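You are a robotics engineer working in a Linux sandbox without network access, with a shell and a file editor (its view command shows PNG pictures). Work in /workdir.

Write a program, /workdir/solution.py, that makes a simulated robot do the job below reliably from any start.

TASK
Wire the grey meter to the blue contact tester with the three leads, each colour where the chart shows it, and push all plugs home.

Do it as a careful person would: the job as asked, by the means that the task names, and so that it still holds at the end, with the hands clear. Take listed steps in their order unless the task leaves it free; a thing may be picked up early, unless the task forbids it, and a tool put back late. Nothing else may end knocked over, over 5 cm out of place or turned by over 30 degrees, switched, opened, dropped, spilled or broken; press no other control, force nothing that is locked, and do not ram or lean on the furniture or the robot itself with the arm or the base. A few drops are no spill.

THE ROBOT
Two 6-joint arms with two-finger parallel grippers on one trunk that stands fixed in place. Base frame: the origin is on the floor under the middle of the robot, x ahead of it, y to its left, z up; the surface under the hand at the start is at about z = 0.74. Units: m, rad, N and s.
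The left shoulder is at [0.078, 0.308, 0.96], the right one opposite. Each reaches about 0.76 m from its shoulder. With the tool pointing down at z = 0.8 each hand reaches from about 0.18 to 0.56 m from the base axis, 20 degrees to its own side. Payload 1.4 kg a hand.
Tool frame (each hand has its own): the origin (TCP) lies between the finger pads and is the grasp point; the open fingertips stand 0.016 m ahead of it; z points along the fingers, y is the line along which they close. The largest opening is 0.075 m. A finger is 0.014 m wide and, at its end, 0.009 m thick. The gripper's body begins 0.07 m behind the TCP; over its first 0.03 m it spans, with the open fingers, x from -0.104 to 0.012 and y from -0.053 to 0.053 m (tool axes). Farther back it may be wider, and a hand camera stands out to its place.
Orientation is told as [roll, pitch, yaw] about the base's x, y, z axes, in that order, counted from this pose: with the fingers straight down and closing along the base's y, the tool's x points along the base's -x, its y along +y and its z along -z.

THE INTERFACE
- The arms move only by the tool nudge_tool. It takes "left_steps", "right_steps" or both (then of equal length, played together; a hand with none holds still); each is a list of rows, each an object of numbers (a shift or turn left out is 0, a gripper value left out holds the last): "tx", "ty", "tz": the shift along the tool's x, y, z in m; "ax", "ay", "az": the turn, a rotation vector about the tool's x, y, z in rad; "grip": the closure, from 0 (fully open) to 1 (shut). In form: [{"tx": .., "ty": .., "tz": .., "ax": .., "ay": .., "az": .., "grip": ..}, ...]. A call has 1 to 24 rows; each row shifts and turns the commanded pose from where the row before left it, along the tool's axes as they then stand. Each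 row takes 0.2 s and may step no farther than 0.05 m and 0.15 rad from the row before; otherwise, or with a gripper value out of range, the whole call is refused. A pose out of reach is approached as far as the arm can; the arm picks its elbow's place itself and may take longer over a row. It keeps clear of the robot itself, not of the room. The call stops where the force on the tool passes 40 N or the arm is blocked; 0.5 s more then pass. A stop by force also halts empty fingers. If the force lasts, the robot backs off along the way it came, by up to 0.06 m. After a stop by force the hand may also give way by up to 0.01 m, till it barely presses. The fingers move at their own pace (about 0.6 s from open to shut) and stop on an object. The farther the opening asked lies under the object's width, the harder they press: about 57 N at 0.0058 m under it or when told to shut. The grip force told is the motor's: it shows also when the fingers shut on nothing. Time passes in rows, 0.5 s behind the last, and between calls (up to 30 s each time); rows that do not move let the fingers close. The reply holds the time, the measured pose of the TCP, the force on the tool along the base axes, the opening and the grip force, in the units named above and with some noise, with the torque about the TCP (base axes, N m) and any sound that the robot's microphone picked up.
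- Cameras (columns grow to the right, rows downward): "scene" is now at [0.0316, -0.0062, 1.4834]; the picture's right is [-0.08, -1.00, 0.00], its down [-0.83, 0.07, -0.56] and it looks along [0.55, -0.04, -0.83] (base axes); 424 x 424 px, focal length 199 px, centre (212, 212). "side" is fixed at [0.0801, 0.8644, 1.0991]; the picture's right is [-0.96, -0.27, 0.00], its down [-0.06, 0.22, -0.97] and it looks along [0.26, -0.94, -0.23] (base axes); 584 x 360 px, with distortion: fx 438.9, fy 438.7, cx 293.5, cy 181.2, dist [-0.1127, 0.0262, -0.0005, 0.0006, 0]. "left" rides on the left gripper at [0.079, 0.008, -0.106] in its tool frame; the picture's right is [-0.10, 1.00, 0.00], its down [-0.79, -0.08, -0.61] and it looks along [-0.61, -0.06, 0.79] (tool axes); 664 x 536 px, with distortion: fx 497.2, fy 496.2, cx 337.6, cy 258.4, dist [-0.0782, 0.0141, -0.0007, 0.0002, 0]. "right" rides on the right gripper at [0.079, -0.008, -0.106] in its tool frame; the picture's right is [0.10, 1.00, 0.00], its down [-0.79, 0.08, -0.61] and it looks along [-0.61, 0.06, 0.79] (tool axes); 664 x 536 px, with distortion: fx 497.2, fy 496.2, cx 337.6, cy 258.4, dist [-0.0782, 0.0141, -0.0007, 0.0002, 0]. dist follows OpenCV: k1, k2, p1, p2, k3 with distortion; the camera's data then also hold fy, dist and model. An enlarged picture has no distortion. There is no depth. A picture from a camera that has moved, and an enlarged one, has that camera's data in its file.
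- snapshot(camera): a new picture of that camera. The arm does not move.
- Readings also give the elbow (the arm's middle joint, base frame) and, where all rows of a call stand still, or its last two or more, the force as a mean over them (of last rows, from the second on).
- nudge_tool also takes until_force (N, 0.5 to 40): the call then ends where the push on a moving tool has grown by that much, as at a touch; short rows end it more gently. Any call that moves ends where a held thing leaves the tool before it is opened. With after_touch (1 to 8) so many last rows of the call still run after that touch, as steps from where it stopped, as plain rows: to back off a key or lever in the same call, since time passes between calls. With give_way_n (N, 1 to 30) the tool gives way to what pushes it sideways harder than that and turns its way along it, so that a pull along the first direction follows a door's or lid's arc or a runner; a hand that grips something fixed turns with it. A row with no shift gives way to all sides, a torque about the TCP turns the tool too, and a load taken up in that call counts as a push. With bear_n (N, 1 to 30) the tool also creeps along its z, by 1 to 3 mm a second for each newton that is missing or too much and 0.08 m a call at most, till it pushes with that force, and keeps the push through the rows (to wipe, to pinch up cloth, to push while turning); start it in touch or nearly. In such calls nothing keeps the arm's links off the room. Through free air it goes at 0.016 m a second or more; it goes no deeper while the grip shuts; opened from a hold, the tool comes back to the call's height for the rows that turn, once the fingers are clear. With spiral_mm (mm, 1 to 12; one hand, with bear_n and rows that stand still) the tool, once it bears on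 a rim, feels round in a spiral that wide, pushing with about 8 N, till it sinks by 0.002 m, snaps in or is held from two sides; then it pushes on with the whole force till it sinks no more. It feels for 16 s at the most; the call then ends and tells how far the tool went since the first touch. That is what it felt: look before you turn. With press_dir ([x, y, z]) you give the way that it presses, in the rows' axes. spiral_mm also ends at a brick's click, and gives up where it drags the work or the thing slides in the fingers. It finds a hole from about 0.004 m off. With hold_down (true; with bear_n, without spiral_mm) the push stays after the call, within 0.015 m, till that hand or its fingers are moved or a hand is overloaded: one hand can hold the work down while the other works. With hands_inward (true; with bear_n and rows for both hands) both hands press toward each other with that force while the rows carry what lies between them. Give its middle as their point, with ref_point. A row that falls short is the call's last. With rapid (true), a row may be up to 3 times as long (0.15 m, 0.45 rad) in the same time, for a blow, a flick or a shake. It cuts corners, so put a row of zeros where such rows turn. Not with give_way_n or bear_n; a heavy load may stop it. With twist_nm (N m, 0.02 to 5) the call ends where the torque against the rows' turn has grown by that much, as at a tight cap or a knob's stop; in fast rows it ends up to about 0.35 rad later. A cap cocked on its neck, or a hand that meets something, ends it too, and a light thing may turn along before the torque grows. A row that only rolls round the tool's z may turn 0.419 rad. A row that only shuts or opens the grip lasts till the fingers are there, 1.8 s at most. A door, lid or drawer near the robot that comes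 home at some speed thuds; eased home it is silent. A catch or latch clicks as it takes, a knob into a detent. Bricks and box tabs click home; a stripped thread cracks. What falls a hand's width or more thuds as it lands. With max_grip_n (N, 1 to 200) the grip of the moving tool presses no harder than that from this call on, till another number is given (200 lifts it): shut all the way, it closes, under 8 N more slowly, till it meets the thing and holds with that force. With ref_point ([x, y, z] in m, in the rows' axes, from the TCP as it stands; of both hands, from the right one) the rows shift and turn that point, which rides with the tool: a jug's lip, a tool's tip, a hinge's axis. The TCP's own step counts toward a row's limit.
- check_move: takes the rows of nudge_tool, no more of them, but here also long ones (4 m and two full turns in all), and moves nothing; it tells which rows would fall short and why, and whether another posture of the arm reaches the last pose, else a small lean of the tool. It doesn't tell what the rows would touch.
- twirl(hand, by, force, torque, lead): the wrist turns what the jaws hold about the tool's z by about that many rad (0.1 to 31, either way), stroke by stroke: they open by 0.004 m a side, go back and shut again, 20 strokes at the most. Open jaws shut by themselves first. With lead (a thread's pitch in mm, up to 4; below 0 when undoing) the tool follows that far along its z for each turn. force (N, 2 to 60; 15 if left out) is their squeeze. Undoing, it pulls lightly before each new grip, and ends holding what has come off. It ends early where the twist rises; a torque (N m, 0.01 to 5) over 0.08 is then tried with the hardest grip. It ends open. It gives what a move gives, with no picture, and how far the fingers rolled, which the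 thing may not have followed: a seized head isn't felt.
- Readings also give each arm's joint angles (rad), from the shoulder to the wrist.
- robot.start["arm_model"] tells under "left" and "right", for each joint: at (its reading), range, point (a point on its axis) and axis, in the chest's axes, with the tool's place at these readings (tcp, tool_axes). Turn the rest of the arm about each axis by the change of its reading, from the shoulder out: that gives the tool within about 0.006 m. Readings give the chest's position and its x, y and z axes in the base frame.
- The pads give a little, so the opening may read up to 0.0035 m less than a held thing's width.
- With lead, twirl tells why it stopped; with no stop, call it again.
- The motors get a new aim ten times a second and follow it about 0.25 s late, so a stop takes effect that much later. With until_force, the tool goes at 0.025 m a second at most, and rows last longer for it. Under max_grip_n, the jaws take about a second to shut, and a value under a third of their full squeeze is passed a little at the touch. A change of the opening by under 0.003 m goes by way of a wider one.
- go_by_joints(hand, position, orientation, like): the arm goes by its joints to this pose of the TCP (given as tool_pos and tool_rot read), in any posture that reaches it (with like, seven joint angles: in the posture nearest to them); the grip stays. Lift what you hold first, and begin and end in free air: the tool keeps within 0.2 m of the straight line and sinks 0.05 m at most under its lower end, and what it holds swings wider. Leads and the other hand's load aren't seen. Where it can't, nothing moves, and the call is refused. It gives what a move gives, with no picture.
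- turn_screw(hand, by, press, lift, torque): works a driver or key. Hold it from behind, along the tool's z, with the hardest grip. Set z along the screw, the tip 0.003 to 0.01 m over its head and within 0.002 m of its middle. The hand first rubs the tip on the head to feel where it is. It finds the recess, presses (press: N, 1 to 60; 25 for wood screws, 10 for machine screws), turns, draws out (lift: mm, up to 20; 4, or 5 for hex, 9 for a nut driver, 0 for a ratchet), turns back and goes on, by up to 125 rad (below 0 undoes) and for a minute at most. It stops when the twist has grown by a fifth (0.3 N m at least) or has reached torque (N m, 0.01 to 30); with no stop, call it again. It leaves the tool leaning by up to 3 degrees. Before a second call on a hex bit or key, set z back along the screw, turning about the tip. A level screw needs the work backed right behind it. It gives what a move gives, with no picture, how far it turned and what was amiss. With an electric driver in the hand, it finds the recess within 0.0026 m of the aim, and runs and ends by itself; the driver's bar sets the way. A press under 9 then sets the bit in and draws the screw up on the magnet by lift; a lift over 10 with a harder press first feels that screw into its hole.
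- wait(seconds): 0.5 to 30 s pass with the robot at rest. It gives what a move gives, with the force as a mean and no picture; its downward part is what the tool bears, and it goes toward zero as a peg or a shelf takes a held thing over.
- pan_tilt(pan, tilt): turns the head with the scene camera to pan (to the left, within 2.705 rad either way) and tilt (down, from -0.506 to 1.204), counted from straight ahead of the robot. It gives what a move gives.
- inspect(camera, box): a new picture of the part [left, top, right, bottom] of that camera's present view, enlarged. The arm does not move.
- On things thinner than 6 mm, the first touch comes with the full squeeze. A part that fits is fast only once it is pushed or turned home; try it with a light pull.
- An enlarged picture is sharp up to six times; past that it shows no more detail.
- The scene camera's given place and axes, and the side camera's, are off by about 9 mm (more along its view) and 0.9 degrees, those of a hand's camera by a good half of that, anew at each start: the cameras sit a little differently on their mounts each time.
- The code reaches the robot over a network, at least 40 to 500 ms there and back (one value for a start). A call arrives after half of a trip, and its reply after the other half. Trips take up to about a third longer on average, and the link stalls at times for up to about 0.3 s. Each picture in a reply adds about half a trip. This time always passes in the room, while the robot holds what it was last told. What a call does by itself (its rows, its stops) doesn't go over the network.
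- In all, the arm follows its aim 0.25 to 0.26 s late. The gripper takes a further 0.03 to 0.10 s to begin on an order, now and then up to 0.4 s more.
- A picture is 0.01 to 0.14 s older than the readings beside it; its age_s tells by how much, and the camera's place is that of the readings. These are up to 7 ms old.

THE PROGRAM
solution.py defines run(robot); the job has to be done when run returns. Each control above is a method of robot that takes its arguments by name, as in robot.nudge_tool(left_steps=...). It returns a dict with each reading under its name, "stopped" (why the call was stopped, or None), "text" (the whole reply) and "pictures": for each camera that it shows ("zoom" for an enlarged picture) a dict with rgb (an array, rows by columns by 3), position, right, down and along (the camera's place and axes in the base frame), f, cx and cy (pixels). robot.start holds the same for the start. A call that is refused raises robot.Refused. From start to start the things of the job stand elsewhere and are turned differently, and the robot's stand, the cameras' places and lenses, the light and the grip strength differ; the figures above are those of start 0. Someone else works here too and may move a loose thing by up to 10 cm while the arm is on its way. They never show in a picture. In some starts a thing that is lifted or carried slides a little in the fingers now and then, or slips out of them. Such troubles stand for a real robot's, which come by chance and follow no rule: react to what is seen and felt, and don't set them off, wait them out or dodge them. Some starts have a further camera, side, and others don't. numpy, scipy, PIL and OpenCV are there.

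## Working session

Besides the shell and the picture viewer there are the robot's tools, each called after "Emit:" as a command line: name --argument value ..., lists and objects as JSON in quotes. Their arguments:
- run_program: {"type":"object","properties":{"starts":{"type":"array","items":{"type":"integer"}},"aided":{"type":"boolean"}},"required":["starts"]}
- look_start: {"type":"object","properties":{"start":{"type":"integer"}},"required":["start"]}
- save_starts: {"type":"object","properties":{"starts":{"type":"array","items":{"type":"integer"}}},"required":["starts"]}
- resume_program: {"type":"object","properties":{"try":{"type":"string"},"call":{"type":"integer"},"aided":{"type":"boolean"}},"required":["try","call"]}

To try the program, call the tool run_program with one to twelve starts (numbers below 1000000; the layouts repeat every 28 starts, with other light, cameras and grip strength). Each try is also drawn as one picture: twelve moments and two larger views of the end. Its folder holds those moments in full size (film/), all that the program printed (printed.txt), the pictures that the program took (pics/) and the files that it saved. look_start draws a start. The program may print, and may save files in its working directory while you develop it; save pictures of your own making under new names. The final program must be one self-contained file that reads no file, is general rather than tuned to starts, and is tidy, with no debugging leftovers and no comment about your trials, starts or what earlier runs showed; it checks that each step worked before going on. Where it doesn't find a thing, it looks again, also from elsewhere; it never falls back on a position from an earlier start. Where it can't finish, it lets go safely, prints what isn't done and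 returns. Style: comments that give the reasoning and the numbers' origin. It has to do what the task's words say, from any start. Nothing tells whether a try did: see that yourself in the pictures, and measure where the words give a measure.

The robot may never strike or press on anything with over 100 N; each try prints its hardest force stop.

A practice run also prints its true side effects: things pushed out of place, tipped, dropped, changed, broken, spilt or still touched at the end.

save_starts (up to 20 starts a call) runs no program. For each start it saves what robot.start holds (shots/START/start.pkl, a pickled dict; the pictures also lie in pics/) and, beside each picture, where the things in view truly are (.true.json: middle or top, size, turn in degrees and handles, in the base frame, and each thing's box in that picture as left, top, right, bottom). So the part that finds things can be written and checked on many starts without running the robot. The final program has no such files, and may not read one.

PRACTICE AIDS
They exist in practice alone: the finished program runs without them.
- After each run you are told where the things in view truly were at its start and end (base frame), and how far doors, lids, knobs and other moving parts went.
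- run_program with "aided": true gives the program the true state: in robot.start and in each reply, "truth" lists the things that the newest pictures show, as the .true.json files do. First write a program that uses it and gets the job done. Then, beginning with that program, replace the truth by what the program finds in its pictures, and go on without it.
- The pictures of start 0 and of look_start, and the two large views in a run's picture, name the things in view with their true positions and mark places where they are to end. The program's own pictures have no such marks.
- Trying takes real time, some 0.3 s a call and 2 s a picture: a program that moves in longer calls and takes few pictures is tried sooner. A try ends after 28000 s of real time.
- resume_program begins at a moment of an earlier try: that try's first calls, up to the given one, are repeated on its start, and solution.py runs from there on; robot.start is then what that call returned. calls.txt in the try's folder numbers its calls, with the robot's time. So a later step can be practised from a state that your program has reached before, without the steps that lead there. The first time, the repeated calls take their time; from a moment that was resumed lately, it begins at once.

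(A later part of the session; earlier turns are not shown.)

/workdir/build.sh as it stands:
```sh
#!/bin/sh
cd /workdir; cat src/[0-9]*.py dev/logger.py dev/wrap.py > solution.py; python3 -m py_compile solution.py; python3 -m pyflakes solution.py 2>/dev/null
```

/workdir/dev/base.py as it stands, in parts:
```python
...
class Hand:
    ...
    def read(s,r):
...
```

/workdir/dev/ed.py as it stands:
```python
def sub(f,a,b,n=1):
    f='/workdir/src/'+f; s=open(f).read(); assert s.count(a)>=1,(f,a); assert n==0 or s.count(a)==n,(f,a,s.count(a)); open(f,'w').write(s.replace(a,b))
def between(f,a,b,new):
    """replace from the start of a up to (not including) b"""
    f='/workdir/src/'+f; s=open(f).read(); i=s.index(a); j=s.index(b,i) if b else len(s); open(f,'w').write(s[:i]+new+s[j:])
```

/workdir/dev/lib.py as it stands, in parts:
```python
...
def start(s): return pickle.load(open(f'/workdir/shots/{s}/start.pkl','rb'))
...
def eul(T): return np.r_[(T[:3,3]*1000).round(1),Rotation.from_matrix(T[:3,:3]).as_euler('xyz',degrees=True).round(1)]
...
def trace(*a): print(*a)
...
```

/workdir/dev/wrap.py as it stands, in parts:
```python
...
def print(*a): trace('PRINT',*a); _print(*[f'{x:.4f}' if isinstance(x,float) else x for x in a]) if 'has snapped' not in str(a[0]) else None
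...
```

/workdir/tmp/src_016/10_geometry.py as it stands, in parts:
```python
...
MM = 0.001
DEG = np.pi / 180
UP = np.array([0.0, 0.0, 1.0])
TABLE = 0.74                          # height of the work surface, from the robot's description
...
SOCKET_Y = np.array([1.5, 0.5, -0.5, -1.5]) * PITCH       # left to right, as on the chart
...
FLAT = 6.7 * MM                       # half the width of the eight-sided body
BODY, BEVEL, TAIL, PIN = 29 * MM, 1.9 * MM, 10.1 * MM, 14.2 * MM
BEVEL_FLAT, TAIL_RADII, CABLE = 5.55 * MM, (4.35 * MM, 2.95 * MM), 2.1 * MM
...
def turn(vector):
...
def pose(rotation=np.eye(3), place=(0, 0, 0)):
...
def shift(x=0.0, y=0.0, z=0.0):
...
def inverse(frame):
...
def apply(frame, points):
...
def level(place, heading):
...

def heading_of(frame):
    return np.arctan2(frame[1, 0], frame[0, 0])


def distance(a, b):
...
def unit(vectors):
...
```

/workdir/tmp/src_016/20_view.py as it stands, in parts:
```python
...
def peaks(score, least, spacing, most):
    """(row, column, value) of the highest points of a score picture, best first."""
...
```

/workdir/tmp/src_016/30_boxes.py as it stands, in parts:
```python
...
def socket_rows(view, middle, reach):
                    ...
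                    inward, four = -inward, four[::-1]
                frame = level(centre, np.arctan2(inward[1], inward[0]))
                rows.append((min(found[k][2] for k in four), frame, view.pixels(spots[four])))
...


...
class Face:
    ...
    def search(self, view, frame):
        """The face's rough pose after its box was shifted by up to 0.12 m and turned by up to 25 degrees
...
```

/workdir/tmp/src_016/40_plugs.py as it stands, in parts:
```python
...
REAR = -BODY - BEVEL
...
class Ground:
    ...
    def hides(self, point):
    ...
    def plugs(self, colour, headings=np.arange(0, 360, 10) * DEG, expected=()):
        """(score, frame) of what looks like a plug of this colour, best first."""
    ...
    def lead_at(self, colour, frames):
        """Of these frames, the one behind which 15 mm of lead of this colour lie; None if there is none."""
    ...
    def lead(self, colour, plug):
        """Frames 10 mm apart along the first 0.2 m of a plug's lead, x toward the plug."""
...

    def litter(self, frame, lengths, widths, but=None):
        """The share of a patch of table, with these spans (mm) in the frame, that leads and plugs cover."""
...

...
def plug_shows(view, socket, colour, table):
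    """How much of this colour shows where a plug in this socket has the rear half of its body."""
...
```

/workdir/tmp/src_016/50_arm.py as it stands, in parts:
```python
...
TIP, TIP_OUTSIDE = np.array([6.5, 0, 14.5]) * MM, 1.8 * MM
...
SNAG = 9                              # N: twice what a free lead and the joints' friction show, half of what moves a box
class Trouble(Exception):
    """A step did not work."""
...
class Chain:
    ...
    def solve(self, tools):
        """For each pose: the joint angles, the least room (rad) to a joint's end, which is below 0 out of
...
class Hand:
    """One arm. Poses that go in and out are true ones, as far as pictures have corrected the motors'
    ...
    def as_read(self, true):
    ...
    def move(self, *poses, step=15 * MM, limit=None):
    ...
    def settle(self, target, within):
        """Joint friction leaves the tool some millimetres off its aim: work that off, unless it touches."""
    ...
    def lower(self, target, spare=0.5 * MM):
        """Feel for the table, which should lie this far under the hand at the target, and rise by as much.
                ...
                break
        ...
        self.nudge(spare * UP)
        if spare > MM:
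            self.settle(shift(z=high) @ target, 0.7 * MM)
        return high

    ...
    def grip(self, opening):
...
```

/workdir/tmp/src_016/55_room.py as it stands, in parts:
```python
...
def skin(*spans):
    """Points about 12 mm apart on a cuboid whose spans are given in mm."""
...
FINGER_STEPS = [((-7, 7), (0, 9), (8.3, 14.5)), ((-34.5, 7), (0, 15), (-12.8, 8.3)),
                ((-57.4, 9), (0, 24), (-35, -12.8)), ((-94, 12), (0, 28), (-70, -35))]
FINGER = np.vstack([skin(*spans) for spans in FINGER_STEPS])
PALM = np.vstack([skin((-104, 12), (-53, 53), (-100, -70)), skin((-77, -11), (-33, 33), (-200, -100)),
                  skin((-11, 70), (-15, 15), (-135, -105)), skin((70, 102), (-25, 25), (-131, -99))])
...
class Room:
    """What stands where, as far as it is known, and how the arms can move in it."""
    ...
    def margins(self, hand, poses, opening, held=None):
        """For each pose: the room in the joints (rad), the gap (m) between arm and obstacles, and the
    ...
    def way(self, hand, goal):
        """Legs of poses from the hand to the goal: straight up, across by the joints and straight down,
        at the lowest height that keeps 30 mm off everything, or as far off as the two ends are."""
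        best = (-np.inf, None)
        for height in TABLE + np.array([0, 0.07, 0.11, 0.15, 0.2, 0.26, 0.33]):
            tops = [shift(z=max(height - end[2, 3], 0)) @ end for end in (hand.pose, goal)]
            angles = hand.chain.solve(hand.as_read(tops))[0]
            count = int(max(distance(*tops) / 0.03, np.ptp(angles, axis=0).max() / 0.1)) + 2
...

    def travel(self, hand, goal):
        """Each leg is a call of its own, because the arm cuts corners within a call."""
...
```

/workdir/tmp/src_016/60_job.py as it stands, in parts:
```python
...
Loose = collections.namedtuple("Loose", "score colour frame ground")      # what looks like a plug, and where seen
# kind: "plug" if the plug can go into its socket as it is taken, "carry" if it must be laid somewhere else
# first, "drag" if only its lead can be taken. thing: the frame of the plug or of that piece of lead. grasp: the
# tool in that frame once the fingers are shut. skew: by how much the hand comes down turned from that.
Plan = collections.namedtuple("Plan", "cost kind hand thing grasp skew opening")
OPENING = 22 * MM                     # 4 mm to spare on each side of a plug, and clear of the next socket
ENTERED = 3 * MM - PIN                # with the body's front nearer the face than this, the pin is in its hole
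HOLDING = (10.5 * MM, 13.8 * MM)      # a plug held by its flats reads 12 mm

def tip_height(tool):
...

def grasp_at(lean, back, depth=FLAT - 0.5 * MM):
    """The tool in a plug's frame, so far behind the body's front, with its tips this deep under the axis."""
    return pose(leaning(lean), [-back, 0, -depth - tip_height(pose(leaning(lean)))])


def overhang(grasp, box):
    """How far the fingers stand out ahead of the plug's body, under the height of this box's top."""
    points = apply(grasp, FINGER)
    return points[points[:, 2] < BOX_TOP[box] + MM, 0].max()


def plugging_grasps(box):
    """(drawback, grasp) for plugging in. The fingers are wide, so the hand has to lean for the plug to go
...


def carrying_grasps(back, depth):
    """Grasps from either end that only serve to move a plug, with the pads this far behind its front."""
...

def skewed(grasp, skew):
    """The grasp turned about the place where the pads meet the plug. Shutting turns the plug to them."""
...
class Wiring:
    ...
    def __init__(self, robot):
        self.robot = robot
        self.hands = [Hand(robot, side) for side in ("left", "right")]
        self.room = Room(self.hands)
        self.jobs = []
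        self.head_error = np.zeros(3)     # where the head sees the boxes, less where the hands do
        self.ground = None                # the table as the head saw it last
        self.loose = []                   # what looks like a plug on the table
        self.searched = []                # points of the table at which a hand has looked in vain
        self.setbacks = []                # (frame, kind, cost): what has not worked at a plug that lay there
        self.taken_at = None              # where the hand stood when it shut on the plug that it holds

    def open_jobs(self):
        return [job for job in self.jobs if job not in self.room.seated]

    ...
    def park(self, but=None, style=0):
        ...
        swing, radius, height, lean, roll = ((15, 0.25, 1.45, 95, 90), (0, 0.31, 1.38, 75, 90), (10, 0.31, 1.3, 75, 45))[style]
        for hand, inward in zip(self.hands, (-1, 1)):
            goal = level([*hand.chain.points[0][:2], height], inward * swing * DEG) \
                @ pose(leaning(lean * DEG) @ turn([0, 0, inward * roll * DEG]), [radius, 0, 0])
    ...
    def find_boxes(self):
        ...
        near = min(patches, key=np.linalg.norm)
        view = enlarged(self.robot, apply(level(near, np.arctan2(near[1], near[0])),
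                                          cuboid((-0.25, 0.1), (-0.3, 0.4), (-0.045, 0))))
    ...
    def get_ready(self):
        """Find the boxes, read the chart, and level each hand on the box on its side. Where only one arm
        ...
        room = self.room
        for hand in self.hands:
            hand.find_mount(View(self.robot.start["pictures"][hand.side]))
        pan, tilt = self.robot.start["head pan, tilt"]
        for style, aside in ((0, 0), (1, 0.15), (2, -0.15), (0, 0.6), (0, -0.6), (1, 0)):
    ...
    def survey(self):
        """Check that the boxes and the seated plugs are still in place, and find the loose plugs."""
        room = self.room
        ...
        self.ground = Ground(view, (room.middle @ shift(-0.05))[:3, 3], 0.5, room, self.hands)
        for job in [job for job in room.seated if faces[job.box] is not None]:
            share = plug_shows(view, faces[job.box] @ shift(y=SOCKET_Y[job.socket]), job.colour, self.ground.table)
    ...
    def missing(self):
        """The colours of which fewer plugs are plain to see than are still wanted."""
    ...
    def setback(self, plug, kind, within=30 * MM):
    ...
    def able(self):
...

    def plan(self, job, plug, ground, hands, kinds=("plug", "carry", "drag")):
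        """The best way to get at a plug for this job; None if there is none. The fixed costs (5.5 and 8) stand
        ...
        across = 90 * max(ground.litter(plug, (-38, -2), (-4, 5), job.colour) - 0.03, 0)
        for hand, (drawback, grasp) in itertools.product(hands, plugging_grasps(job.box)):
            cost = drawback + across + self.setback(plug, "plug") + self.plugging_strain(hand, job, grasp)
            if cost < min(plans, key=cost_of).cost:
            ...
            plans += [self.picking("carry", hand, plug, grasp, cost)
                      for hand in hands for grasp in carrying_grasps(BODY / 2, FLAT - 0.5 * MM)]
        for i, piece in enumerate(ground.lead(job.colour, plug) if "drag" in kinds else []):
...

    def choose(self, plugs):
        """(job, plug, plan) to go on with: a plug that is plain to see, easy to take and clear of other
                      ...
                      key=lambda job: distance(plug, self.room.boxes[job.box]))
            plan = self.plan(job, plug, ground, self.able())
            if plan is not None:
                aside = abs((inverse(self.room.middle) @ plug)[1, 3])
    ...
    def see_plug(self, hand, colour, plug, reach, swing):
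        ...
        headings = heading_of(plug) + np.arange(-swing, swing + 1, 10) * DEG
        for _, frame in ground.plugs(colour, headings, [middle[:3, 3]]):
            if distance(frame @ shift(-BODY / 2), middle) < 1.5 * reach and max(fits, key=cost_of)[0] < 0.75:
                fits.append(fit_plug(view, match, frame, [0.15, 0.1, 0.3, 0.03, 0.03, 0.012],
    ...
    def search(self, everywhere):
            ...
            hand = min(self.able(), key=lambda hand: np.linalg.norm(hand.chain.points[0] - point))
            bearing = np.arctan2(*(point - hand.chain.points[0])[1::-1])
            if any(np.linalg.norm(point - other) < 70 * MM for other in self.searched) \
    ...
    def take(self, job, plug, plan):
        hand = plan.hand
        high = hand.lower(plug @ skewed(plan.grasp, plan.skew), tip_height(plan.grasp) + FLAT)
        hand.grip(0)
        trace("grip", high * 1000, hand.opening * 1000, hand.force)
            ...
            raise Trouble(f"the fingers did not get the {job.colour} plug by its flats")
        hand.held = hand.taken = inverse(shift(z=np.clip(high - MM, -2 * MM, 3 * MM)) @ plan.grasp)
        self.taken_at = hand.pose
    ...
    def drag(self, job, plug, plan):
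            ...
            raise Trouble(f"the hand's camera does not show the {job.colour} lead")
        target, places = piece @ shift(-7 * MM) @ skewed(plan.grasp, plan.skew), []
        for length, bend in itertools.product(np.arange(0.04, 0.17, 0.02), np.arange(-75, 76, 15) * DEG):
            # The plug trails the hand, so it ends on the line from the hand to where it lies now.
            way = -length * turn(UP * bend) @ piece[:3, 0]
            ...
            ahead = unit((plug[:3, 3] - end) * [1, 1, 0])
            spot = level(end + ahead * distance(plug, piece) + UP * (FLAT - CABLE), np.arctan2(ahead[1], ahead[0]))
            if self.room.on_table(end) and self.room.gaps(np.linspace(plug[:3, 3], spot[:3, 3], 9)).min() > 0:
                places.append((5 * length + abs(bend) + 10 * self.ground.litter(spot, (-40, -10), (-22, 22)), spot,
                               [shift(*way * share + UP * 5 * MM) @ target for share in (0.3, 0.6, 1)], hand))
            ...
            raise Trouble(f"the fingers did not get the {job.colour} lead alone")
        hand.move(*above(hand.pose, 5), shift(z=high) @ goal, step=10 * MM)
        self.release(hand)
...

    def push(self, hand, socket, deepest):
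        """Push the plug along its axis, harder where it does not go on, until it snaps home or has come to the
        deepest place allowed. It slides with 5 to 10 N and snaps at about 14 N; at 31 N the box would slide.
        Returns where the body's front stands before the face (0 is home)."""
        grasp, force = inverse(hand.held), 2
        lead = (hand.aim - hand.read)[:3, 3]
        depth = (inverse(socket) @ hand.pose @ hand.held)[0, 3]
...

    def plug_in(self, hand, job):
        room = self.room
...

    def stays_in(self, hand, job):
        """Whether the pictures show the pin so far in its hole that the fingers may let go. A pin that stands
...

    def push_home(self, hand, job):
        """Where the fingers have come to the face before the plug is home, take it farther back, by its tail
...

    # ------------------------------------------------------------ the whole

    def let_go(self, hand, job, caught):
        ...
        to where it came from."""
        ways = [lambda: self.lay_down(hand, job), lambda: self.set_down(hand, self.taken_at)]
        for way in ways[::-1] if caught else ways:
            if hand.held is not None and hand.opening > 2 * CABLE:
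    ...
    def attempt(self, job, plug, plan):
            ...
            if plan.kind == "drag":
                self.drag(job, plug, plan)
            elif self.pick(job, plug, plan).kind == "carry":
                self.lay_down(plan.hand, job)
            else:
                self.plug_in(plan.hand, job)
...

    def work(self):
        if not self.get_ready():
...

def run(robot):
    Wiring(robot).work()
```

```bash
cd /workdir && cat > tmp/e17.py <<'E'
exec(open('/workdir/dev/ed.py').read())
J='60_job.py'
between(J,'def plugging_grasps(box):','def carrying_grasps','''def plugging_grasps(box, clear=2.7 * MM, bite=7.5 * MM):
    """(drawback, grasp) for plugging in, with the fingers this clear of the face when the plug is home, as far
    as the pads' bite on its body allows. The fingers are wide, so the hand has to lean; by more than 45 degrees,
    the camera would lie on the table. Where the plate is in the camera's way, a hand at 14 to 18 degrees passes
    over both the plate and the low tester, but sets the pin in only part of the way."""
    for drawback, lean in [(0, 45)] if box == "meter" else [(0, 40), (0.15, 45), (0.3, 35), (1.5, 16), (2, 14)]:
        grasp = grasp_at(lean * DEG, 0)
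        pads = apply(grasp, TIP * [-1, 1, 1])[0]
        yield drawback, shift(-min(overhang(grasp, box) + clear, BODY - bite + pads)) @ grasp


''')
sub(J,'''# first, "drag" if only its lead can be taken. thing: the frame of the plug or of that piece of lead. grasp: the
# tool in that frame once the fingers are shut. skew: by how much the hand comes down turned from that.''',
'''# first, "drag" if only its lead can be taken, "push" if it stands in its socket. thing: the frame of the plug or
# of that piece of lead. grasp: the tool in that frame once the fingers are shut. skew: by how much the hand comes
# down turned from that.''')
sub(J,'''        self.hands = [Hand(robot, side) for side in ("left", "right")]
        self.room = Room(self.hands)
        self.jobs = []
''','''        hands = [Hand(robot, side) for side in ("left", "right")]
        self.room = Room(hands)
        # The head starts facing the work. An arm that stands behind it neither reaches the work nor hides it,
        # and may have a wall close by: it stays where it is.
        self.hands = [hand for hand in hands
                      if abs(bearing_of(hand.chain.points[0]) - robot.start["head pan, tilt"][0]) < 100 * DEG]
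        self.jobs = []
        self.begun = []                   # the jobs whose plug stands in its socket but has not snapped home
''')
sub(J,'''return [job for job in self.jobs if job not in self.room.seated]''','''return [job for job in self.jobs if job not in self.room.seated and job not in self.begun]''')
sub(J,'''        for hand, inward in zip(self.hands, (-1, 1)):
            goal''','''        for hand in self.hands:
            inward = -np.sign(hand.chain.points[0][1])
            goal''')
sub(J,'level(near, np.arctan2(near[1], near[0]))','level(near, bearing_of(near))')
sub(J,'''            bearing = np.arctan2(*(point - hand.chain.points[0])[1::-1])''','''            bearing = bearing_of(point - hand.chain.points[0])''')
sub(J,'np.arctan2(ahead[1], ahead[0]))','bearing_of(ahead))')
sub('30_boxes.py','np.arctan2(inward[1], inward[0])','bearing_of(inward)')
sub('10_geometry.py','''def heading_of(frame):
    return np.arctan2(frame[1, 0], frame[0, 0])
''','''def bearing_of(vector):
    return np.arctan2(vector[1], vector[0])


def heading_of(frame):
    return bearing_of(frame[:, 0])
''')
between(J,'''        for job in [job for job in room.seated if faces[job.box] is not None]:''','''        self.loose = []
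        self.note_plugs''','''        self.begun = []
        for job in [job for job in self.jobs if faces[job.box] is not None]:
            # A plug in its socket shows with 0.85 or more, an empty socket with 0.2 at most.
            share = plug_shows(view, faces[job.box] @ shift(y=SOCKET_Y[job.socket]), job.colour, self.ground.table)
            trace("seated", tuple(job), share)
            if job in room.seated and share < 0.3:
                print(f"The {job.colour} plug is no longer in the {job.box}.")
                room.seated.remove(job)
            elif job not in room.seated and share > 0.7:
                self.begun.append(job)
''')
sub(J,'"""Check that the boxes and the seated plugs are still in place, and find the loose plugs."""','"""Check that the boxes are still in place, see which sockets hold their plugs, and find the loose ones."""')
sub(J,'''    def choose(self, plugs):''','''    def pushing(self, job, hands):
        """The best plan to push home a plug that stands in its socket: from so far back that the fingers stay
        5 mm clear of the face, by its tail if need be."""
        socket = self.room.socket(job)
        return min((Plan(drawback + self.plugging_strain(hand, job, grasp), "push", hand, socket, grasp, 0.0, OPENING)
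                    for hand in hands for drawback, grasp in plugging_grasps(job.box, 5 * MM, -TAIL)), key=cost_of)

    def choose(self, plugs, kinds=("plug", "carry", "drag")):''')
sub(J,'''            plan = self.plan(job, plug, ground, self.able())
''','''            plan = self.plan(job, plug, ground, self.able(), kinds)
''')
sub(J,'''def plan(self, job, plug, ground, hands, kinds=("plug", "carry", "drag")):''','''def plan(self, job, plug, ground, hands, kinds):''')
sub(J,'''        for hand, (drawback, grasp) in itertools.product(hands, plugging_grasps(job.box)):
''','''        for hand, (drawback, grasp) in itertools.product(hands if "plug" in kinds else [], plugging_grasps(job.box)):
''')
sub(J,'''        for _, frame in ground.plugs(colour, headings, [middle[:3, 3]]):
''','''        for _, frame in ground.plugs(colour, headings, [middle[:3, 3]]) + [(0, plug)]:
''')
sub(J,'''        high = hand.lower(plug @ skewed(plan.grasp, plan.skew), tip_height(plan.grasp) + FLAT)
''','''        high = hand.lower(plug @ skewed(plan.grasp, plan.skew))
''')
sub(J,'''inverse(shift(z=np.clip(high - MM, -2 * MM, 3 * MM)) @ plan.grasp)''','''inverse(shift(z=MM) @ plan.grasp)     # the tips reach 1 mm farther than they show''')
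sub(J,'''        target, places = piece @ shift(-7 * MM) @ skewed(plan.grasp, plan.skew), []
''','''        target, places = piece @ shift(-7 * MM) @ skewed(plan.grasp, plan.skew), []
        per_metre = -15 if self.ground.hides(plug[:3, 3]) else 5      # a plug out of sight may lie far behind
''')
sub(J,'places.append((5 * length + abs(bend)','places.append((per_metre * length + abs(bend)')
sub(J,'''shift(z=high) @ goal, step=10 * MM)''','''shift(z=high) @ goal, step=10 * MM, limit=SNAG)''')
sub(J,'''    def push(self, hand, socket, deepest):
        """Push the plug along its axis, harder where it does not go on, until it snaps home or has come to the
        deepest place allowed. It slides with 5 to 10 N and snaps at about 14 N; at 31 N the box would slide.
        Returns where the body's front stands before the face (0 is home)."""
        grasp, force = inverse(hand.held), 2
''','''    def come_before(self, hand, job, grasp):
        """Bring the hand before and above the socket, and look at the face; again if the box was moved."""
        for reach in (20 * MM, 10 * MM):
            self.room.travel(hand, self.room.socket(job) @ shift(-35 * MM, 0, 40 * MM) @ grasp)
            if not self.see_socket(hand, job, reach):
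                break

    def line_up(self, hand, job):
        """The frame along whose x the held plug goes in. It is the socket's, unless the plug has tipped in the
        fingers so that the hand would have no room: the pin has some degrees of play in its hole."""
        options = []
        for pitch in range(-4, 5):
            socket = self.room.socket(job) @ pose(turn([0, pitch * DEG, 0]))
            poses = [socket @ shift(-back * MM) @ inverse(hand.held) for back in (28, 11)]
            room, gap, height = (margin.min() for margin in self.room.margins(hand, poses, hand.opening))
            if room > 0.03 and gap > 0 and height > 10 * MM:
                options.append((abs(pitch) / 2 + max(4 - gap / MM, 0), socket))
        if not options:
            raise Trouble(f"the {job.colour} plug cannot go in as it is held")
        trace("line", eul(inverse(self.room.socket(job)) @ min(options, key=cost_of)[1])[4], min(options, key=cost_of)[0])
        return min(options, key=cost_of)[1]

    def push(self, hand, job, socket):
        """Push the plug along this frame's x, harder where it does not go on, until it snaps home or the fingers
        are at the face. It slides with 5 to 10 N and snaps at about 14 N; at 31 N the box would slide. Returns
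        where the body's front stands before the face (0 is home)."""
        grasp, force = inverse(hand.held), 2
        # Under load the readings run some 2 mm ahead of the fingers.
        deepest = min(2 * MM - overhang(inverse(self.room.socket(job)) @ socket @ grasp, job.box), 4 * MM)
''')
between(J,'    def plug_in(self, hand, job):','    def stays_in','''    def draw_out(self, hand, job):
        """Straight back, in case the pin is in its hole."""
        hand.move(shift(*-25 * MM * self.room.socket(job)[:3, 0]) @ hand.pose, step=5 * MM)

    def plug_in(self, hand, job):
        def station(socket, back):
            return socket @ shift(-back * MM) @ inverse(hand.held)
        self.come_before(hand, job, inverse(hand.held))
        self.check_held(hand, job.colour)
        hand.move(station(self.line_up(hand, job), 28), limit=SNAG)
        self.see_socket(hand, job, 10 * MM)
        hand.snapped = False
        try:
            # The hole takes a pin from about 1.5 mm off. The camera looks along the plug from above, so it
            # tells left from right well and the height less well: if the pin stands on the rim, try that.
            for up in (0, 0, -1.5, 1.5, -3, 3):
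                hand.settle(station(self.line_up(hand, job), 21), MM)
                self.check_held(hand, job.colour)
                self.see_socket(hand, job, 6 * MM)
                socket = shift(z=up * MM) @ self.line_up(hand, job)
                hand.settle(station(socket, 17), 0.5 * MM)
                depth = self.push(hand, job, socket)
                if hand.snapped or (depth > ENTERED and self.stays_in(hand, job)):
                    break
            else:
                raise Trouble(f"the {job.colour} plug does not go into its socket")
        except Trouble:
            if not hand.snapped:
                self.draw_out(hand, job)
                raise
        self.push_home(hand, job, (inverse(self.room.socket(job)) @ hand.pose @ hand.held)[0, 3])

''')
between(J,'    def push_home(self, hand, job):','    # ------------------------------------------------------------ the whole','''    def push_home(self, hand, job, depth):
        """Until the plug, which stands in its socket at this depth, has snapped home: take it farther back
        and push again. Then let go and rise."""
        try:
            for _ in range(3):
                if hand.snapped:
                    break
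                hand.grip(OPENING)
                hand.held = None
                self.see_socket(hand, job, 6 * MM)
                plan = self.pushing(job, [hand])
                plug = plan.thing @ shift(min(depth, -2 * MM))
                hand.settle(plug @ plan.grasp, 0.7 * MM)
                hand.grip(0)
                trace("regrip", hand.opening * 1000, eul(plan.grasp), depth * 1000, plan.cost)
                if hand.opening < 2 * CABLE:
                    raise Trouble(f"the fingers missed the {job.colour} plug in its socket")
                hand.held = hand.taken = inverse(hand.pose) @ plug
                depth = self.push(hand, job, plan.thing)
            if not hand.snapped:
                raise Trouble(f"the {job.colour} plug does not snap home")
        except Trouble:
            if not hand.snapped:
                self.draw_out(hand, job)
                raise
        hand.grip(OPENING)
        hand.held = None
        self.room.seated.add(job)
        print(f"The {job.colour} plug has snapped into the {job.box}'s socket {job.socket + 1}.")
        hand.move(shift(*-12 * MM * self.room.socket(job)[:3, 0] + 45 * MM * UP) @ hand.pose, step=10 * MM)

    def take_up_again(self, job, plan):
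        """Go back to a plug that stands in its socket, between 2 and 10 mm short of home, and push it home."""
        hand, depth = plan.hand, -6 * MM
        hand.grip(OPENING)
        self.come_before(hand, job, plan.grasp)
        for height in (25 * MM, 0):
            hand.move(self.room.socket(job) @ shift(depth, 0, height) @ plan.grasp, limit=SNAG)
            self.see_socket(hand, job, 10 * MM)
        hand.snapped, self.taken_at = False, None
        self.push_home(hand, job, depth)

''')
sub(J,'''                self.drag(job, plug, plan)
''','''                self.drag(job, plug, plan)
            elif plan.kind == "push":
                self.take_up_again(job, plan)
''')
sub(J,'''        ways = [lambda: self.lay_down(hand, job), lambda: self.set_down(hand, self.taken_at)]
''','''        ways = [lambda: self.lay_down(hand, job)]
        if self.taken_at is not None:
            ways.append(lambda: self.set_down(hand, self.taken_at))
''')
between(J,'    def work(self):','def run(robot):','''    def next_step(self):
        """(job, plug, plan) to go on with; None if nothing more can be done."""
        for job in self.begun:
            plan = self.pushing(job, self.able())
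            if plan.cost + self.setback(plan.thing, "push") < 12:     # three or four tries
                return job, plan.thing, plan
        if not self.open_jobs():
            return None
        # A hidden plug comes first, before other leads are laid over it.
        choice = (self.missing() and self.search(False)) or self.choose(self.loose)
        # What no hand gets at is drawn out by its lead, from where that runs out of the head's sight.
        choice = choice or self.choose(
            (Loose(0.75, colour, end, self.ground) for colour in {job.colour for job in self.open_jobs()}
             for end in self.ground.lost_ends(colour)
             if self.setback(end, "drag") < 9 and all(distance(end, self.room.socket(job)) > 0.1 for job in self.jobs)),
            ("drag",))
        if not choice:
            self.searched = []
        return choice or self.search(True)

    def work(self):
        if not self.get_ready():
            print("Not done: the boxes or the chart were not found, so nothing is wired.")
            return
        for _ in range(self.ROUNDS):
            try:
                self.survey()
                choice = self.next_step()
                if choice is None:
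                    break
                self.attempt(*choice)
            except Trouble as trouble:
                print(f"Looking again: {trouble}.")
        for job in self.jobs:
            if job not in self.room.seated:
                print(f"Not done: the {job.colour} plug is not home in the {job.box}'s socket {job.socket + 1}.")


''')
sub('50_arm.py','''        if spare > MM:
            self.settle(shift(z=high) @ target, 0.7 * MM)
''','')
R='55_room.py'
sub(R,'''        best = (-np.inf, None)
        for height in TABLE''','''        def over(end):                # drawn in by 50 mm where the arm would be at full stretch
            top = shift(z=max(height - end[2, 3], 0)) @ end
            stretched = height > end[2, 3] and hand.chain.solve(hand.as_read([top]))[1][0] < 0.01
            return shift(*stretched * 50 * MM * unit((hand.chain.points[0] - top[:3, 3]) * [1, 1, 0])) @ top
        best = (-np.inf, None)
        for height in TABLE''')
sub(R,'''            tops = [shift(z=max(height - end[2, 3], 0)) @ end for end in (hand.pose, goal)]
''','''            tops = [over(hand.pose), over(goal)]
''')
sub('40_plugs.py','''    def litter(self''','''    def lost_ends(self, colour):
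        """Where leads of this colour run out of sight: frames as if their plugs lay just beyond."""
        rim = cv2.dilate((~self.shown).astype(np.uint8), np.ones((13, 13)))
        for row, column, _ in peaks(cv2.blur(self.match[colour], (3, 3)) * rim, 0.5, 25, 6):
            frames = [level(self.points[row, column], heading * DEG) for heading in range(0, 360, 10)]
            frames = [frame for frame in frames if self.hides(apply(frame, [20 * MM, 0, 0]))]
            frame = self.lead_at(colour, frames) if frames else None
            if frame is not None:
                yield frame @ shift(TAIL - REAR)

    def litter(self''')
E
python3 tmp/e17.py && ./build.sh && python3 tmp/p22.py
```

```text
(no output)
```

```bash
cd /workdir && ./build.sh; echo "rc $?"; python3 -m pyflakes --version; python3 tmp/p22.py
```

```text
rc 1
meter 0 [-34.2   0.    8.6 180.   45.  180. ] -2.7
  home meter 0 [-36.5   0.    8.6 180.   45.  180. ] -5.0
tester 0 [-34.5   0.    9.1 180.   40.  180. ] -2.7
tester 0.15 [-33.    0.    8.6 180.   45.  180. ] -2.7
tester 0.3 [-35.1   0.    9.4 180.   35.  180. ] -2.1
tester 1.5 [-31.7   0.    9.5 180.   16.  180. ] 3.7
tester 2 [-31.3   0.    9.4 180.   14.  180. ] 10.5
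  home tester 0 [-36.8   0.    9.1 180.   40.  180. ] -5.0
  home tester 0.15 [-35.3   0.    8.6 180.   45.  180. ] -5.0
  home tester 0.3 [-38.    0.    9.4 180.   35.  180. ] -5.0
  home tester 1.5 [-40.5   0.    9.5 180.   16.  180. ] -5.0
  home tester 2 [-46.9   0.    9.4 180.   14.  180. ] -5.0
0 inf
0.15 inf
0.3 inf
1.5 0.9357886160754283
2 0.8919999999999986
2.4357886160754285 [-40.5   0.    9.5 180.   16.  180. ]
red [ 161.3 -471.3  746.7    0.     0.   180. ] 0.126 13
red [ 344.7 -437.4  746.7    0.     0.   -10. ] 0.048 12
red [ 538.4 -293.8  746.7    0.     0.   -70. ] 0.044 19
red [ 170.9 -348.6  746.7    0.     0.  -140. ] 0.201 19
yellow [ 181.  -281.7  746.7    0.     0.  -130. ] 0.242 2
yellow [ 280.8 -541.8  746.7    0.     0.   -60. ] 0.048 9
yellow [ 223.  -210.4  746.7    0.     0.  -170. ] 0.271 19
yellow [ 176.  -412.9  746.7    0.     0.   130. ] 0.147 10
yellow [ 516.8 -326.8  746.7    0.     0.   -60. ] 0.042 19
black [ 471.7 -393.6  746.7    0.     0.   -40. ] 0.04 19
black [ 424.9 -438.9  746.7    0.     0.   140. ] 0.067 9
black [ 161.3 -318.3  746.7    0.     0.   180. ] 0.231 19
black [ 502.8 -531.8  746.7    0.     0.   -60. ] 0.148 7
black [ 537.7 -562.7  746.7    0.     0.   -50. ] 0.186 11
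Job(colour='black', box='tester', socket=0) [ 161.3 -318.3  746.7    0.     0.   180. ] drag 8.821135261872705 [ 271.7 -320.3  742.1    0.     0.   170. ] [ -2.    0.   13.5 180.   -8.   -0. ] 0.0
python3.13: No module named pyflakes
```

```bash
cd /workdir && cat > build.sh <<'E'
#!/bin/sh
cd /workdir; cat src/[0-9]*.py dev/logger.py dev/wrap.py > solution.py; python3 -m py_compile solution.py
E
python3 - <<'E'
exec(open('/workdir/dev/ed.py').read())
J='60_job.py'
sub(J,'''def grasp_at(lean, back, depth=FLAT - 0.5 * MM):
    """The tool in a plug's frame, so far behind the body's front, with its tips this deep under the axis."""''',
'''def grasp_at(lean, back, depth=GRIP_DEPTH):
    """The tool in a plug's frame, so far behind the body's front, with its tips this deep under the axis."""''')
sub(J,'''HOLDING = ''','''GRIP_DEPTH = FLAT - 1.5 * MM          # fingertips that touch the table show 1.5 mm over it
HOLDING = ''')
sub(J,'carrying_grasps(BODY / 2, FLAT - 0.5 * MM)','carrying_grasps(BODY / 2, GRIP_DEPTH)')
sub(J,'''inverse(shift(z=MM) @ plan.grasp)     # the tips reach 1 mm farther than they show''','inverse(plan.grasp)')
sub(J,'(1.5, 16), (2, 14)]','(1.5, 17), (2, 15)]')
sub(J,'a hand at 14 to 18 degrees','a hand at 15 to 18 degrees')
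sub('55_room.py','''FINGER = np.vstack([skin(*spans) for spans in FINGER_STEPS])
''','''LEDGE = np.array([[x, 0, -12.8] for x in range(-55, -35, 2)]) * MM      # passes close over the tester's edge
FINGER = np.vstack([skin(*spans) for spans in FINGER_STEPS] + [LEDGE])
''')
E
./build.sh; python3 tmp/p22.py | head -19; sed -n '/def plugging_strain/,/^$/p' src/60_job.py
```

```text
meter 0 [-34.2   0.    9.6 180.   45.  180. ] -2.7
  home meter 0 [-36.5   0.    9.6 180.   45.  180. ] -5.0
tester 0 [-34.5   0.   10.1 180.   40.  180. ] -2.7
tester 0.15 [-33.    0.    9.6 180.   45.  180. ] -2.7
tester 0.3 [-35.1   0.   10.4 180.   35.  180. ] -2.1
tester 1.5 [-32.    0.   10.6 180.   17.  180. ] 3.5
tester 2 [-31.5   0.   10.5 180.   15.  180. ] 6.7
  home tester 0 [-36.8   0.   10.1 180.   40.  180. ] -5.0
  home tester 0.15 [-35.3   0.    9.6 180.   45.  180. ] -5.0
  home tester 0.3 [-38.    0.   10.4 180.   35.  180. ] -5.0
  home tester 1.5 [-40.4   0.   10.6 180.   17.  180. ] -5.0
  home tester 2 [-43.2   0.   10.5 180.   15.  180. ] -5.0
0 inf
0.15 inf
0.3 inf
1.5 0.9048192311373462
2 inf
2.3814294947595274 [-40.4   0.   10.6 180.   17.  180. ]
red [ 161.3 -471.3  746.7    0.     0.   180. ] 0.126 13
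    def plugging_strain(self, hand, job, grasp):
        socket, deepest = self.room.socket(job), max(overhang(grasp, job.box) + 2.7 * MM, 0)
        return self.room.strain(hand, [socket @ shift(-back, 0, up) @ grasp for back, up in
                                       ((deepest, 0), (30 * MM, 0), (35 * MM, 40 * MM))], OPENING, 1.5 * MM)
```

```bash
cd /workdir && python3 - <<'E'
exec(open('/workdir/dev/ed.py').read())
J='60_job.py'
sub(J,'(1.5, 17), (2, 15)]','(1.5, 17), (2, 16)]')
sub(J,'a hand at 15 to 18 degrees','a hand at 16 to 18 degrees')
sub(J,'BOX_TOP[box] + MM, 0]','BOX_TOP[box] + 1.6 * MM, 0]')
E
./build.sh; python3 tmp/p22.py | sed -n '6,7p;11,18p'
```

```text
tester 1.5 [-32.    0.   10.6 180.   17.  180. ] 3.5
tester 2 [-31.7   0.   10.5 180.   16.  180. ] 4.1
  home tester 1.5 [-40.4   0.   10.6 180.   17.  180. ] -5.0
  home tester 2 [-40.9   0.   10.5 180.   16.  180. ] -5.0
0 inf
0.15 inf
0.3 inf
1.5 0.9048192311373462
2 0.932540263517694
2.3814294947595274 [-40.4   0.   10.6 180.   17.  180. ]
```

Emit:
run_program --starts '[44,48,36,38,46,47]' --aided true

```text
start 44: the program ran to its end; ended at 794 s after 454 calls; force stops 0; side effects: none; picture: runs/017_start44/film.png
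truly, at the start (base frame, m): black test lead middle [0.426, -0.291, 0.743]; black plug middle [0.64, -0.251, 0.747], turned -150.0 degrees; black plug middle [0.287, -0.459, 0.747], turned -150.0 degrees; yellow test lead middle [0.31, -0.278, 0.743]; yellow plug middle [0.559, -0.183, 0.747], turned -139.0 degrees; yellow plug middle [0.191, -0.523, 0.747], turned -139.0 degrees; red test lead middle [0.319, -0.274, 0.743]; red plug middle [0.634, -0.186, 0.747], turned -139.0 degrees; red plug middle [0.169, -0.549, 0.747], turned -142.0 degrees; blue contact tester middle [0.398, -0.53, 0.789], turned -135.0 degrees; grey meter middle [0.54, -0.354, 0.798], turned -128.0 degrees
truly, at the end (base frame, m): black test lead middle [0.348, -0.272, 0.764]; black plug middle [0.437, -0.357, 0.787], turned -127.0 degrees; black plug middle [0.389, -0.427, 0.787], turned -135.0 degrees; yellow test lead middle [0.269, -0.302, 0.755]; yellow plug middle [0.491, -0.288, 0.787], turned -128.0 degrees; yellow plug middle [0.296, -0.521, 0.787], turned -135.0 degrees; red test lead middle [0.284, -0.274, 0.753]; red plug middle [0.517, -0.252, 0.787], turned -128.0 degrees; red plug middle [0.358, -0.459, 0.787], turned -135.0 degrees
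Trying again: there is no room to draw the black lead.
seated 6 cpu 152

start 48: the program ran to its end; ended at 1316 s after 795 calls; force stops 0; side effects: none; picture: runs/017_start48/film.png
truly, at the start (base frame, m): black test lead middle [0.278, -0.267, 0.743]; black plug middle [0.474, -0.175, 0.747], turned -135.0 degrees; black plug middle [0.184, -0.464, 0.747], turned -135.0 degrees; yellow test lead middle [0.305, -0.194, 0.742]; yellow plug middle [0.549, -0.048, 0.747], turned -118.0 degrees; yellow plug middle [0.252, -0.444, 0.747], turned -121.0 degrees; red test lead middle [0.384, -0.313, 0.744]; red plug middle [0.722, -0.23, 0.747], turned -142.0 degrees; red plug middle [0.255, -0.592, 0.747], turned -142.0 degrees; blue contact tester middle [0.368, -0.521, 0.789], turned -139.0 degrees; grey meter middle [0.569, -0.381, 0.798], turned -127.0 degrees
truly, at the end (base frame, m): black test lead middle [0.298, -0.291, 0.753]; black plug middle [0.466, -0.385, 0.787], turned -128.0 degrees; black plug middle [0.21, -0.402, 0.747], turned -122.0 degrees; yellow test lead middle [0.284, -0.298, 0.755]; yellow plug middle [0.518, -0.315, 0.787], turned -127.0 degrees; yellow plug middle [0.266, -0.504, 0.787], turned -139.0 degrees; red test lead middle [0.321, -0.252, 0.753]; red plug middle [0.545, -0.28, 0.787], turned -127.0 degrees; grey meter middle [0.569, -0.381, 0.798], turned -127.0 degrees; blue contact tester middle [0.368, -0.521, 0.789], turned -139.0 degrees
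Trying again: the fingers have no room at the yellow plug.
Trying again: there is no room to draw the red lead.
Trying again: another lead lies between the fingers with the yellow plug.
Trying again: the right arm was stopped (stopped in row 14 (right hand): the force on the tool changed by as much as was asked; the commanded pose now lies on the row's line, as far along as the tool got).
Trying again: the fingers did not get the red lead alone.
Trying again: the right arm was stopped (stopped in row 9 (right hand): the force on the tool changed by as much as was asked; the commanded pose now lies on the row's line, as far along as the tool got).
Trying again: the hand's camera does not show the black lead.
Trying again: the hand's camera does not show the black lead.
Trying again: the hand's camera does not show the black lead.
Not done: the black plug is not home in the tester's socket 1.
seated 5 cpu 214

start 36: the program ran to its end; ended at 1486 s after 857 calls; force stops 0; side effects: none; picture: runs/017_start36/film.png
truly, at the start (base frame, m): black test lead middle [0.461, 0.191, 0.745]; black plug middle [0.326, 0.369, 0.747], turned -31.0 degrees; black plug middle [0.679, 0.16, 0.747], turned -31.0 degrees; yellow test lead middle [0.438, 0.178, 0.742]; yellow plug middle [0.301, 0.411, 0.747], turned -37.0 degrees; yellow plug middle [0.699, 0.109, 0.747], turned -37.0 degrees; red test lead middle [0.317, 0.234, 0.743]; red plug middle [0.21, 0.538, 0.747], turned -47.0 degrees; red plug middle [0.615, 0.109, 0.747], turned -46.0 degrees; grey meter middle [0.426, 0.465, 0.798], turned -37.0 degrees; blue contact tester middle [0.594, 0.298, 0.789], turned -47.0 degrees
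truly, at the end (base frame, m): black test lead middle [0.373, 0.219, 0.767]; black plug middle [0.431, 0.362, 0.787], turned -37.0 degrees; black plug middle [0.491, 0.293, 0.787], turned -47.0 degrees; yellow test lead middle [0.369, 0.185, 0.755]; yellow plug middle [0.36, 0.414, 0.787], turned -37.0 degrees; yellow plug middle [0.58, 0.196, 0.787], turned -47.0 degrees; red test lead middle [0.315, 0.251, 0.771]; red plug middle [0.326, 0.441, 0.787], turned -37.0 degrees; red plug middle [0.521, 0.261, 0.787], turned -48.0 degrees
Trying again: another lead lies between the fingers with the red plug.
Trying again: the fingers have no room at the black plug.
Trying again: another lead lies between the fingers with the red plug.
Trying again: the fingers have no room at the yellow plug.
Trying again: the hand's camera does not show the red plug.
Trying again: another lead lies between the fingers with the red plug.
Trying again: another lead lies between the fingers with the red plug.
Trying again: the left arm was stopped (stopped in row 1 (left hand): the held thing left the tool; the commanded pose is now the measured one).
Trying again: the hand's camera does not show the black plug.
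Trying again: the fingers have no room at the black plug.
Trying again: the fingers did not get the black plug by its flats.
seated 6 cpu 200

start 38: the program ran to its end; ended at 878 s after 538 calls; force stops 0; side effects: none; picture: runs/017_start38/film.png
truly, at the start (base frame, m): black test lead middle [0.349, -0.114, 0.743]; black plug middle [0.454, 0.077, 0.747], turned -99.0 degrees; black plug middle [0.391, -0.328, 0.747], turned -99.0 degrees; yellow test lead middle [0.478, -0.124, 0.742]; yellow plug middle [0.592, 0.121, 0.747], turned -93.0 degrees; red test lead middle [0.291, -0.082, 0.742]; red plug middle [0.418, 0.215, 0.747], turned -89.0 degrees; red plug middle [0.426, -0.375, 0.747], turned -89.0 degrees; blue contact tester middle [0.587, -0.252, 0.789], turned -91.0 degrees; grey meter middle [0.584, -0.034, 0.798], turned -89.0 degrees
truly, at the end (base frame, m): black test lead middle [0.392, -0.148, 0.763]; black plug middle [0.505, -0.101, 0.787], turned -90.0 degrees; black plug middle [0.523, -0.174, 0.787], turned -95.0 degrees; yellow test lead middle [0.414, -0.121, 0.758]; yellow plug middle [0.504, -0.013, 0.787], turned -90.0 degrees; yellow plug middle [0.509, -0.305, 0.787], turned -96.0 degrees; red test lead middle [0.373, -0.092, 0.766]; red plug middle [0.504, 0.031, 0.787], turned -90.0 degrees; red plug middle [0.518, -0.217, 0.787], turned -96.0 degrees
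Trying again: the hand's camera does not show the black plug.
Trying again: something holds the right hand.
Laying the plug down did not work: the right arm was stopped (stopped in row 1 (right hand): the force on the tool changed by as much as was asked; the commanded pose now lies on the row's line, as far along as the tool got).
Laying the plug down did not work: the right arm was stopped (stopped in row 1 (right hand): the force on the tool changed by as much as was asked; the commanded pose now lies on the row's line, as far along as the tool got).
seated 6 cpu 154

start 46: the program ran to its end; ended at 820 s after 556 calls; force stops 0; side effects: none; picture: runs/017_start46/film.png
truly, at the start (base frame, m): black test lead middle [0.385, -0.058, 0.743]; black plug middle [0.52, 0.114, 0.747], turned -107.0 degrees; black plug middle [0.391, -0.272, 0.747], turned -106.0 degrees; yellow test lead middle [0.392, -0.169, 0.743]; yellow plug middle [0.543, 0.052, 0.747], turned -103.0 degrees; yellow plug middle [0.432, -0.435, 0.747], turned -106.0 degrees; red test lead middle [0.374, -0.256, 0.743]; red plug middle [0.45, 0.05, 0.747], turned -81.0 degrees; red plug middle [0.55, -0.532, 0.747], turned -82.0 degrees; blue contact tester middle [0.562, -0.312, 0.789], turned -85.0 degrees; grey meter middle [0.542, -0.082, 0.798], turned -91.0 degrees
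truly, at the end (base frame, m): black test lead middle [0.367, -0.136, 0.761]; black plug middle [0.461, -0.146, 0.787], turned -92.0 degrees; black plug middle [0.477, -0.254, 0.787], turned -85.0 degrees; yellow test lead middle [0.395, -0.165, 0.756]; yellow plug middle [0.462, -0.057, 0.787], turned -92.0 degrees; yellow plug middle [0.489, -0.385, 0.787], turned -85.0 degrees; red test lead middle [0.396, -0.197, 0.756]; red plug middle [0.463, -0.014, 0.787], turned -91.0 degrees; red plug middle [0.481, -0.298, 0.787], turned -84.0 degrees
Trying again: the fingers have no room at the red plug.
Trying again: the right arm was stopped (stopped in row 7 (right hand): the force on the tool changed by as much as was asked; the commanded pose now lies on the row's line, as far along as the tool got).
Trying again: the right arm was stopped (stopped in row 1 (right hand): the held thing left the tool; the commanded pose is now the measured one).
Trying again: the right arm was stopped (stopped in row 7 (right hand): the force on the tool changed by as much as was asked; the commanded pose now lies on the row's line, as far along as the tool got).
Trying again: another lead lies between the fingers with the red plug.
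seated 6 cpu 188

start 47: the program ran to its end; ended at 2583 s after 1393 calls; force stops 0; side effects: none; picture: runs/017_start47/film.png
truly, at the start (base frame, m): black test lead middle [0.306, -0.101, 0.744]; black plug middle [0.389, 0.104, 0.747], turned -90.0 degrees; black plug middle [0.372, -0.305, 0.747], turned -91.0 degrees; yellow test lead middle [0.38, -0.218, 0.743]; yellow plug middle [0.389, 0.057, 0.747], turned -76.0 degrees; yellow plug middle [0.51, -0.428, 0.747], turned -76.0 degrees; red test lead middle [0.306, -0.099, 0.742]; red plug middle [0.391, 0.211, 0.747], turned -81.0 degrees; red plug middle [0.481, -0.372, 0.747], turned -81.0 degrees; blue contact tester middle [0.558, -0.221, 0.789], turned -105.0 degrees; grey meter middle [0.539, 0.014, 0.798], turned -88.0 degrees
truly, at the end (base frame, m): black test lead middle [0.432, 0.077, 0.775]; black plug middle [0.462, -0.056, 0.787], turned -88.0 degrees; black plug middle [0.419, 0.199, 0.751], turned -99.0 degrees; yellow test lead middle [0.415, -0.145, 0.756]; yellow plug middle [0.458, 0.032, 0.787], turned -88.0 degrees; yellow plug middle [0.463, -0.264, 0.787], turned -105.0 degrees; red test lead middle [0.322, -0.103, 0.752]; red plug middle [0.457, 0.076, 0.787], turned -88.0 degrees; red plug middle [0.486, -0.179, 0.787], turned -105.0 degrees; grey meter middle [0.539, 0.014, 0.798], turned -88.0 degrees
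Trying again: the hand's camera does not show the black plug.
Trying again: the fingers did not get the black lead alone.
Trying again: the fingers did not get the black lead alone.
Trying again: the fingers did not get the black lead alone.
Trying again: the left arm was stopped (stopped in row 1 (left hand): the held thing left the tool; the commanded pose is now the measured one).
Trying again: the left arm was stopped (stopped in row 1 (left hand): the held thing left the tool; the commanded pose is now the measured one).
Trying again: the fingers did not get the black lead alone.
Not done: the black plug is not home in the tester's socket 1.
seated 5 cpu 396
```

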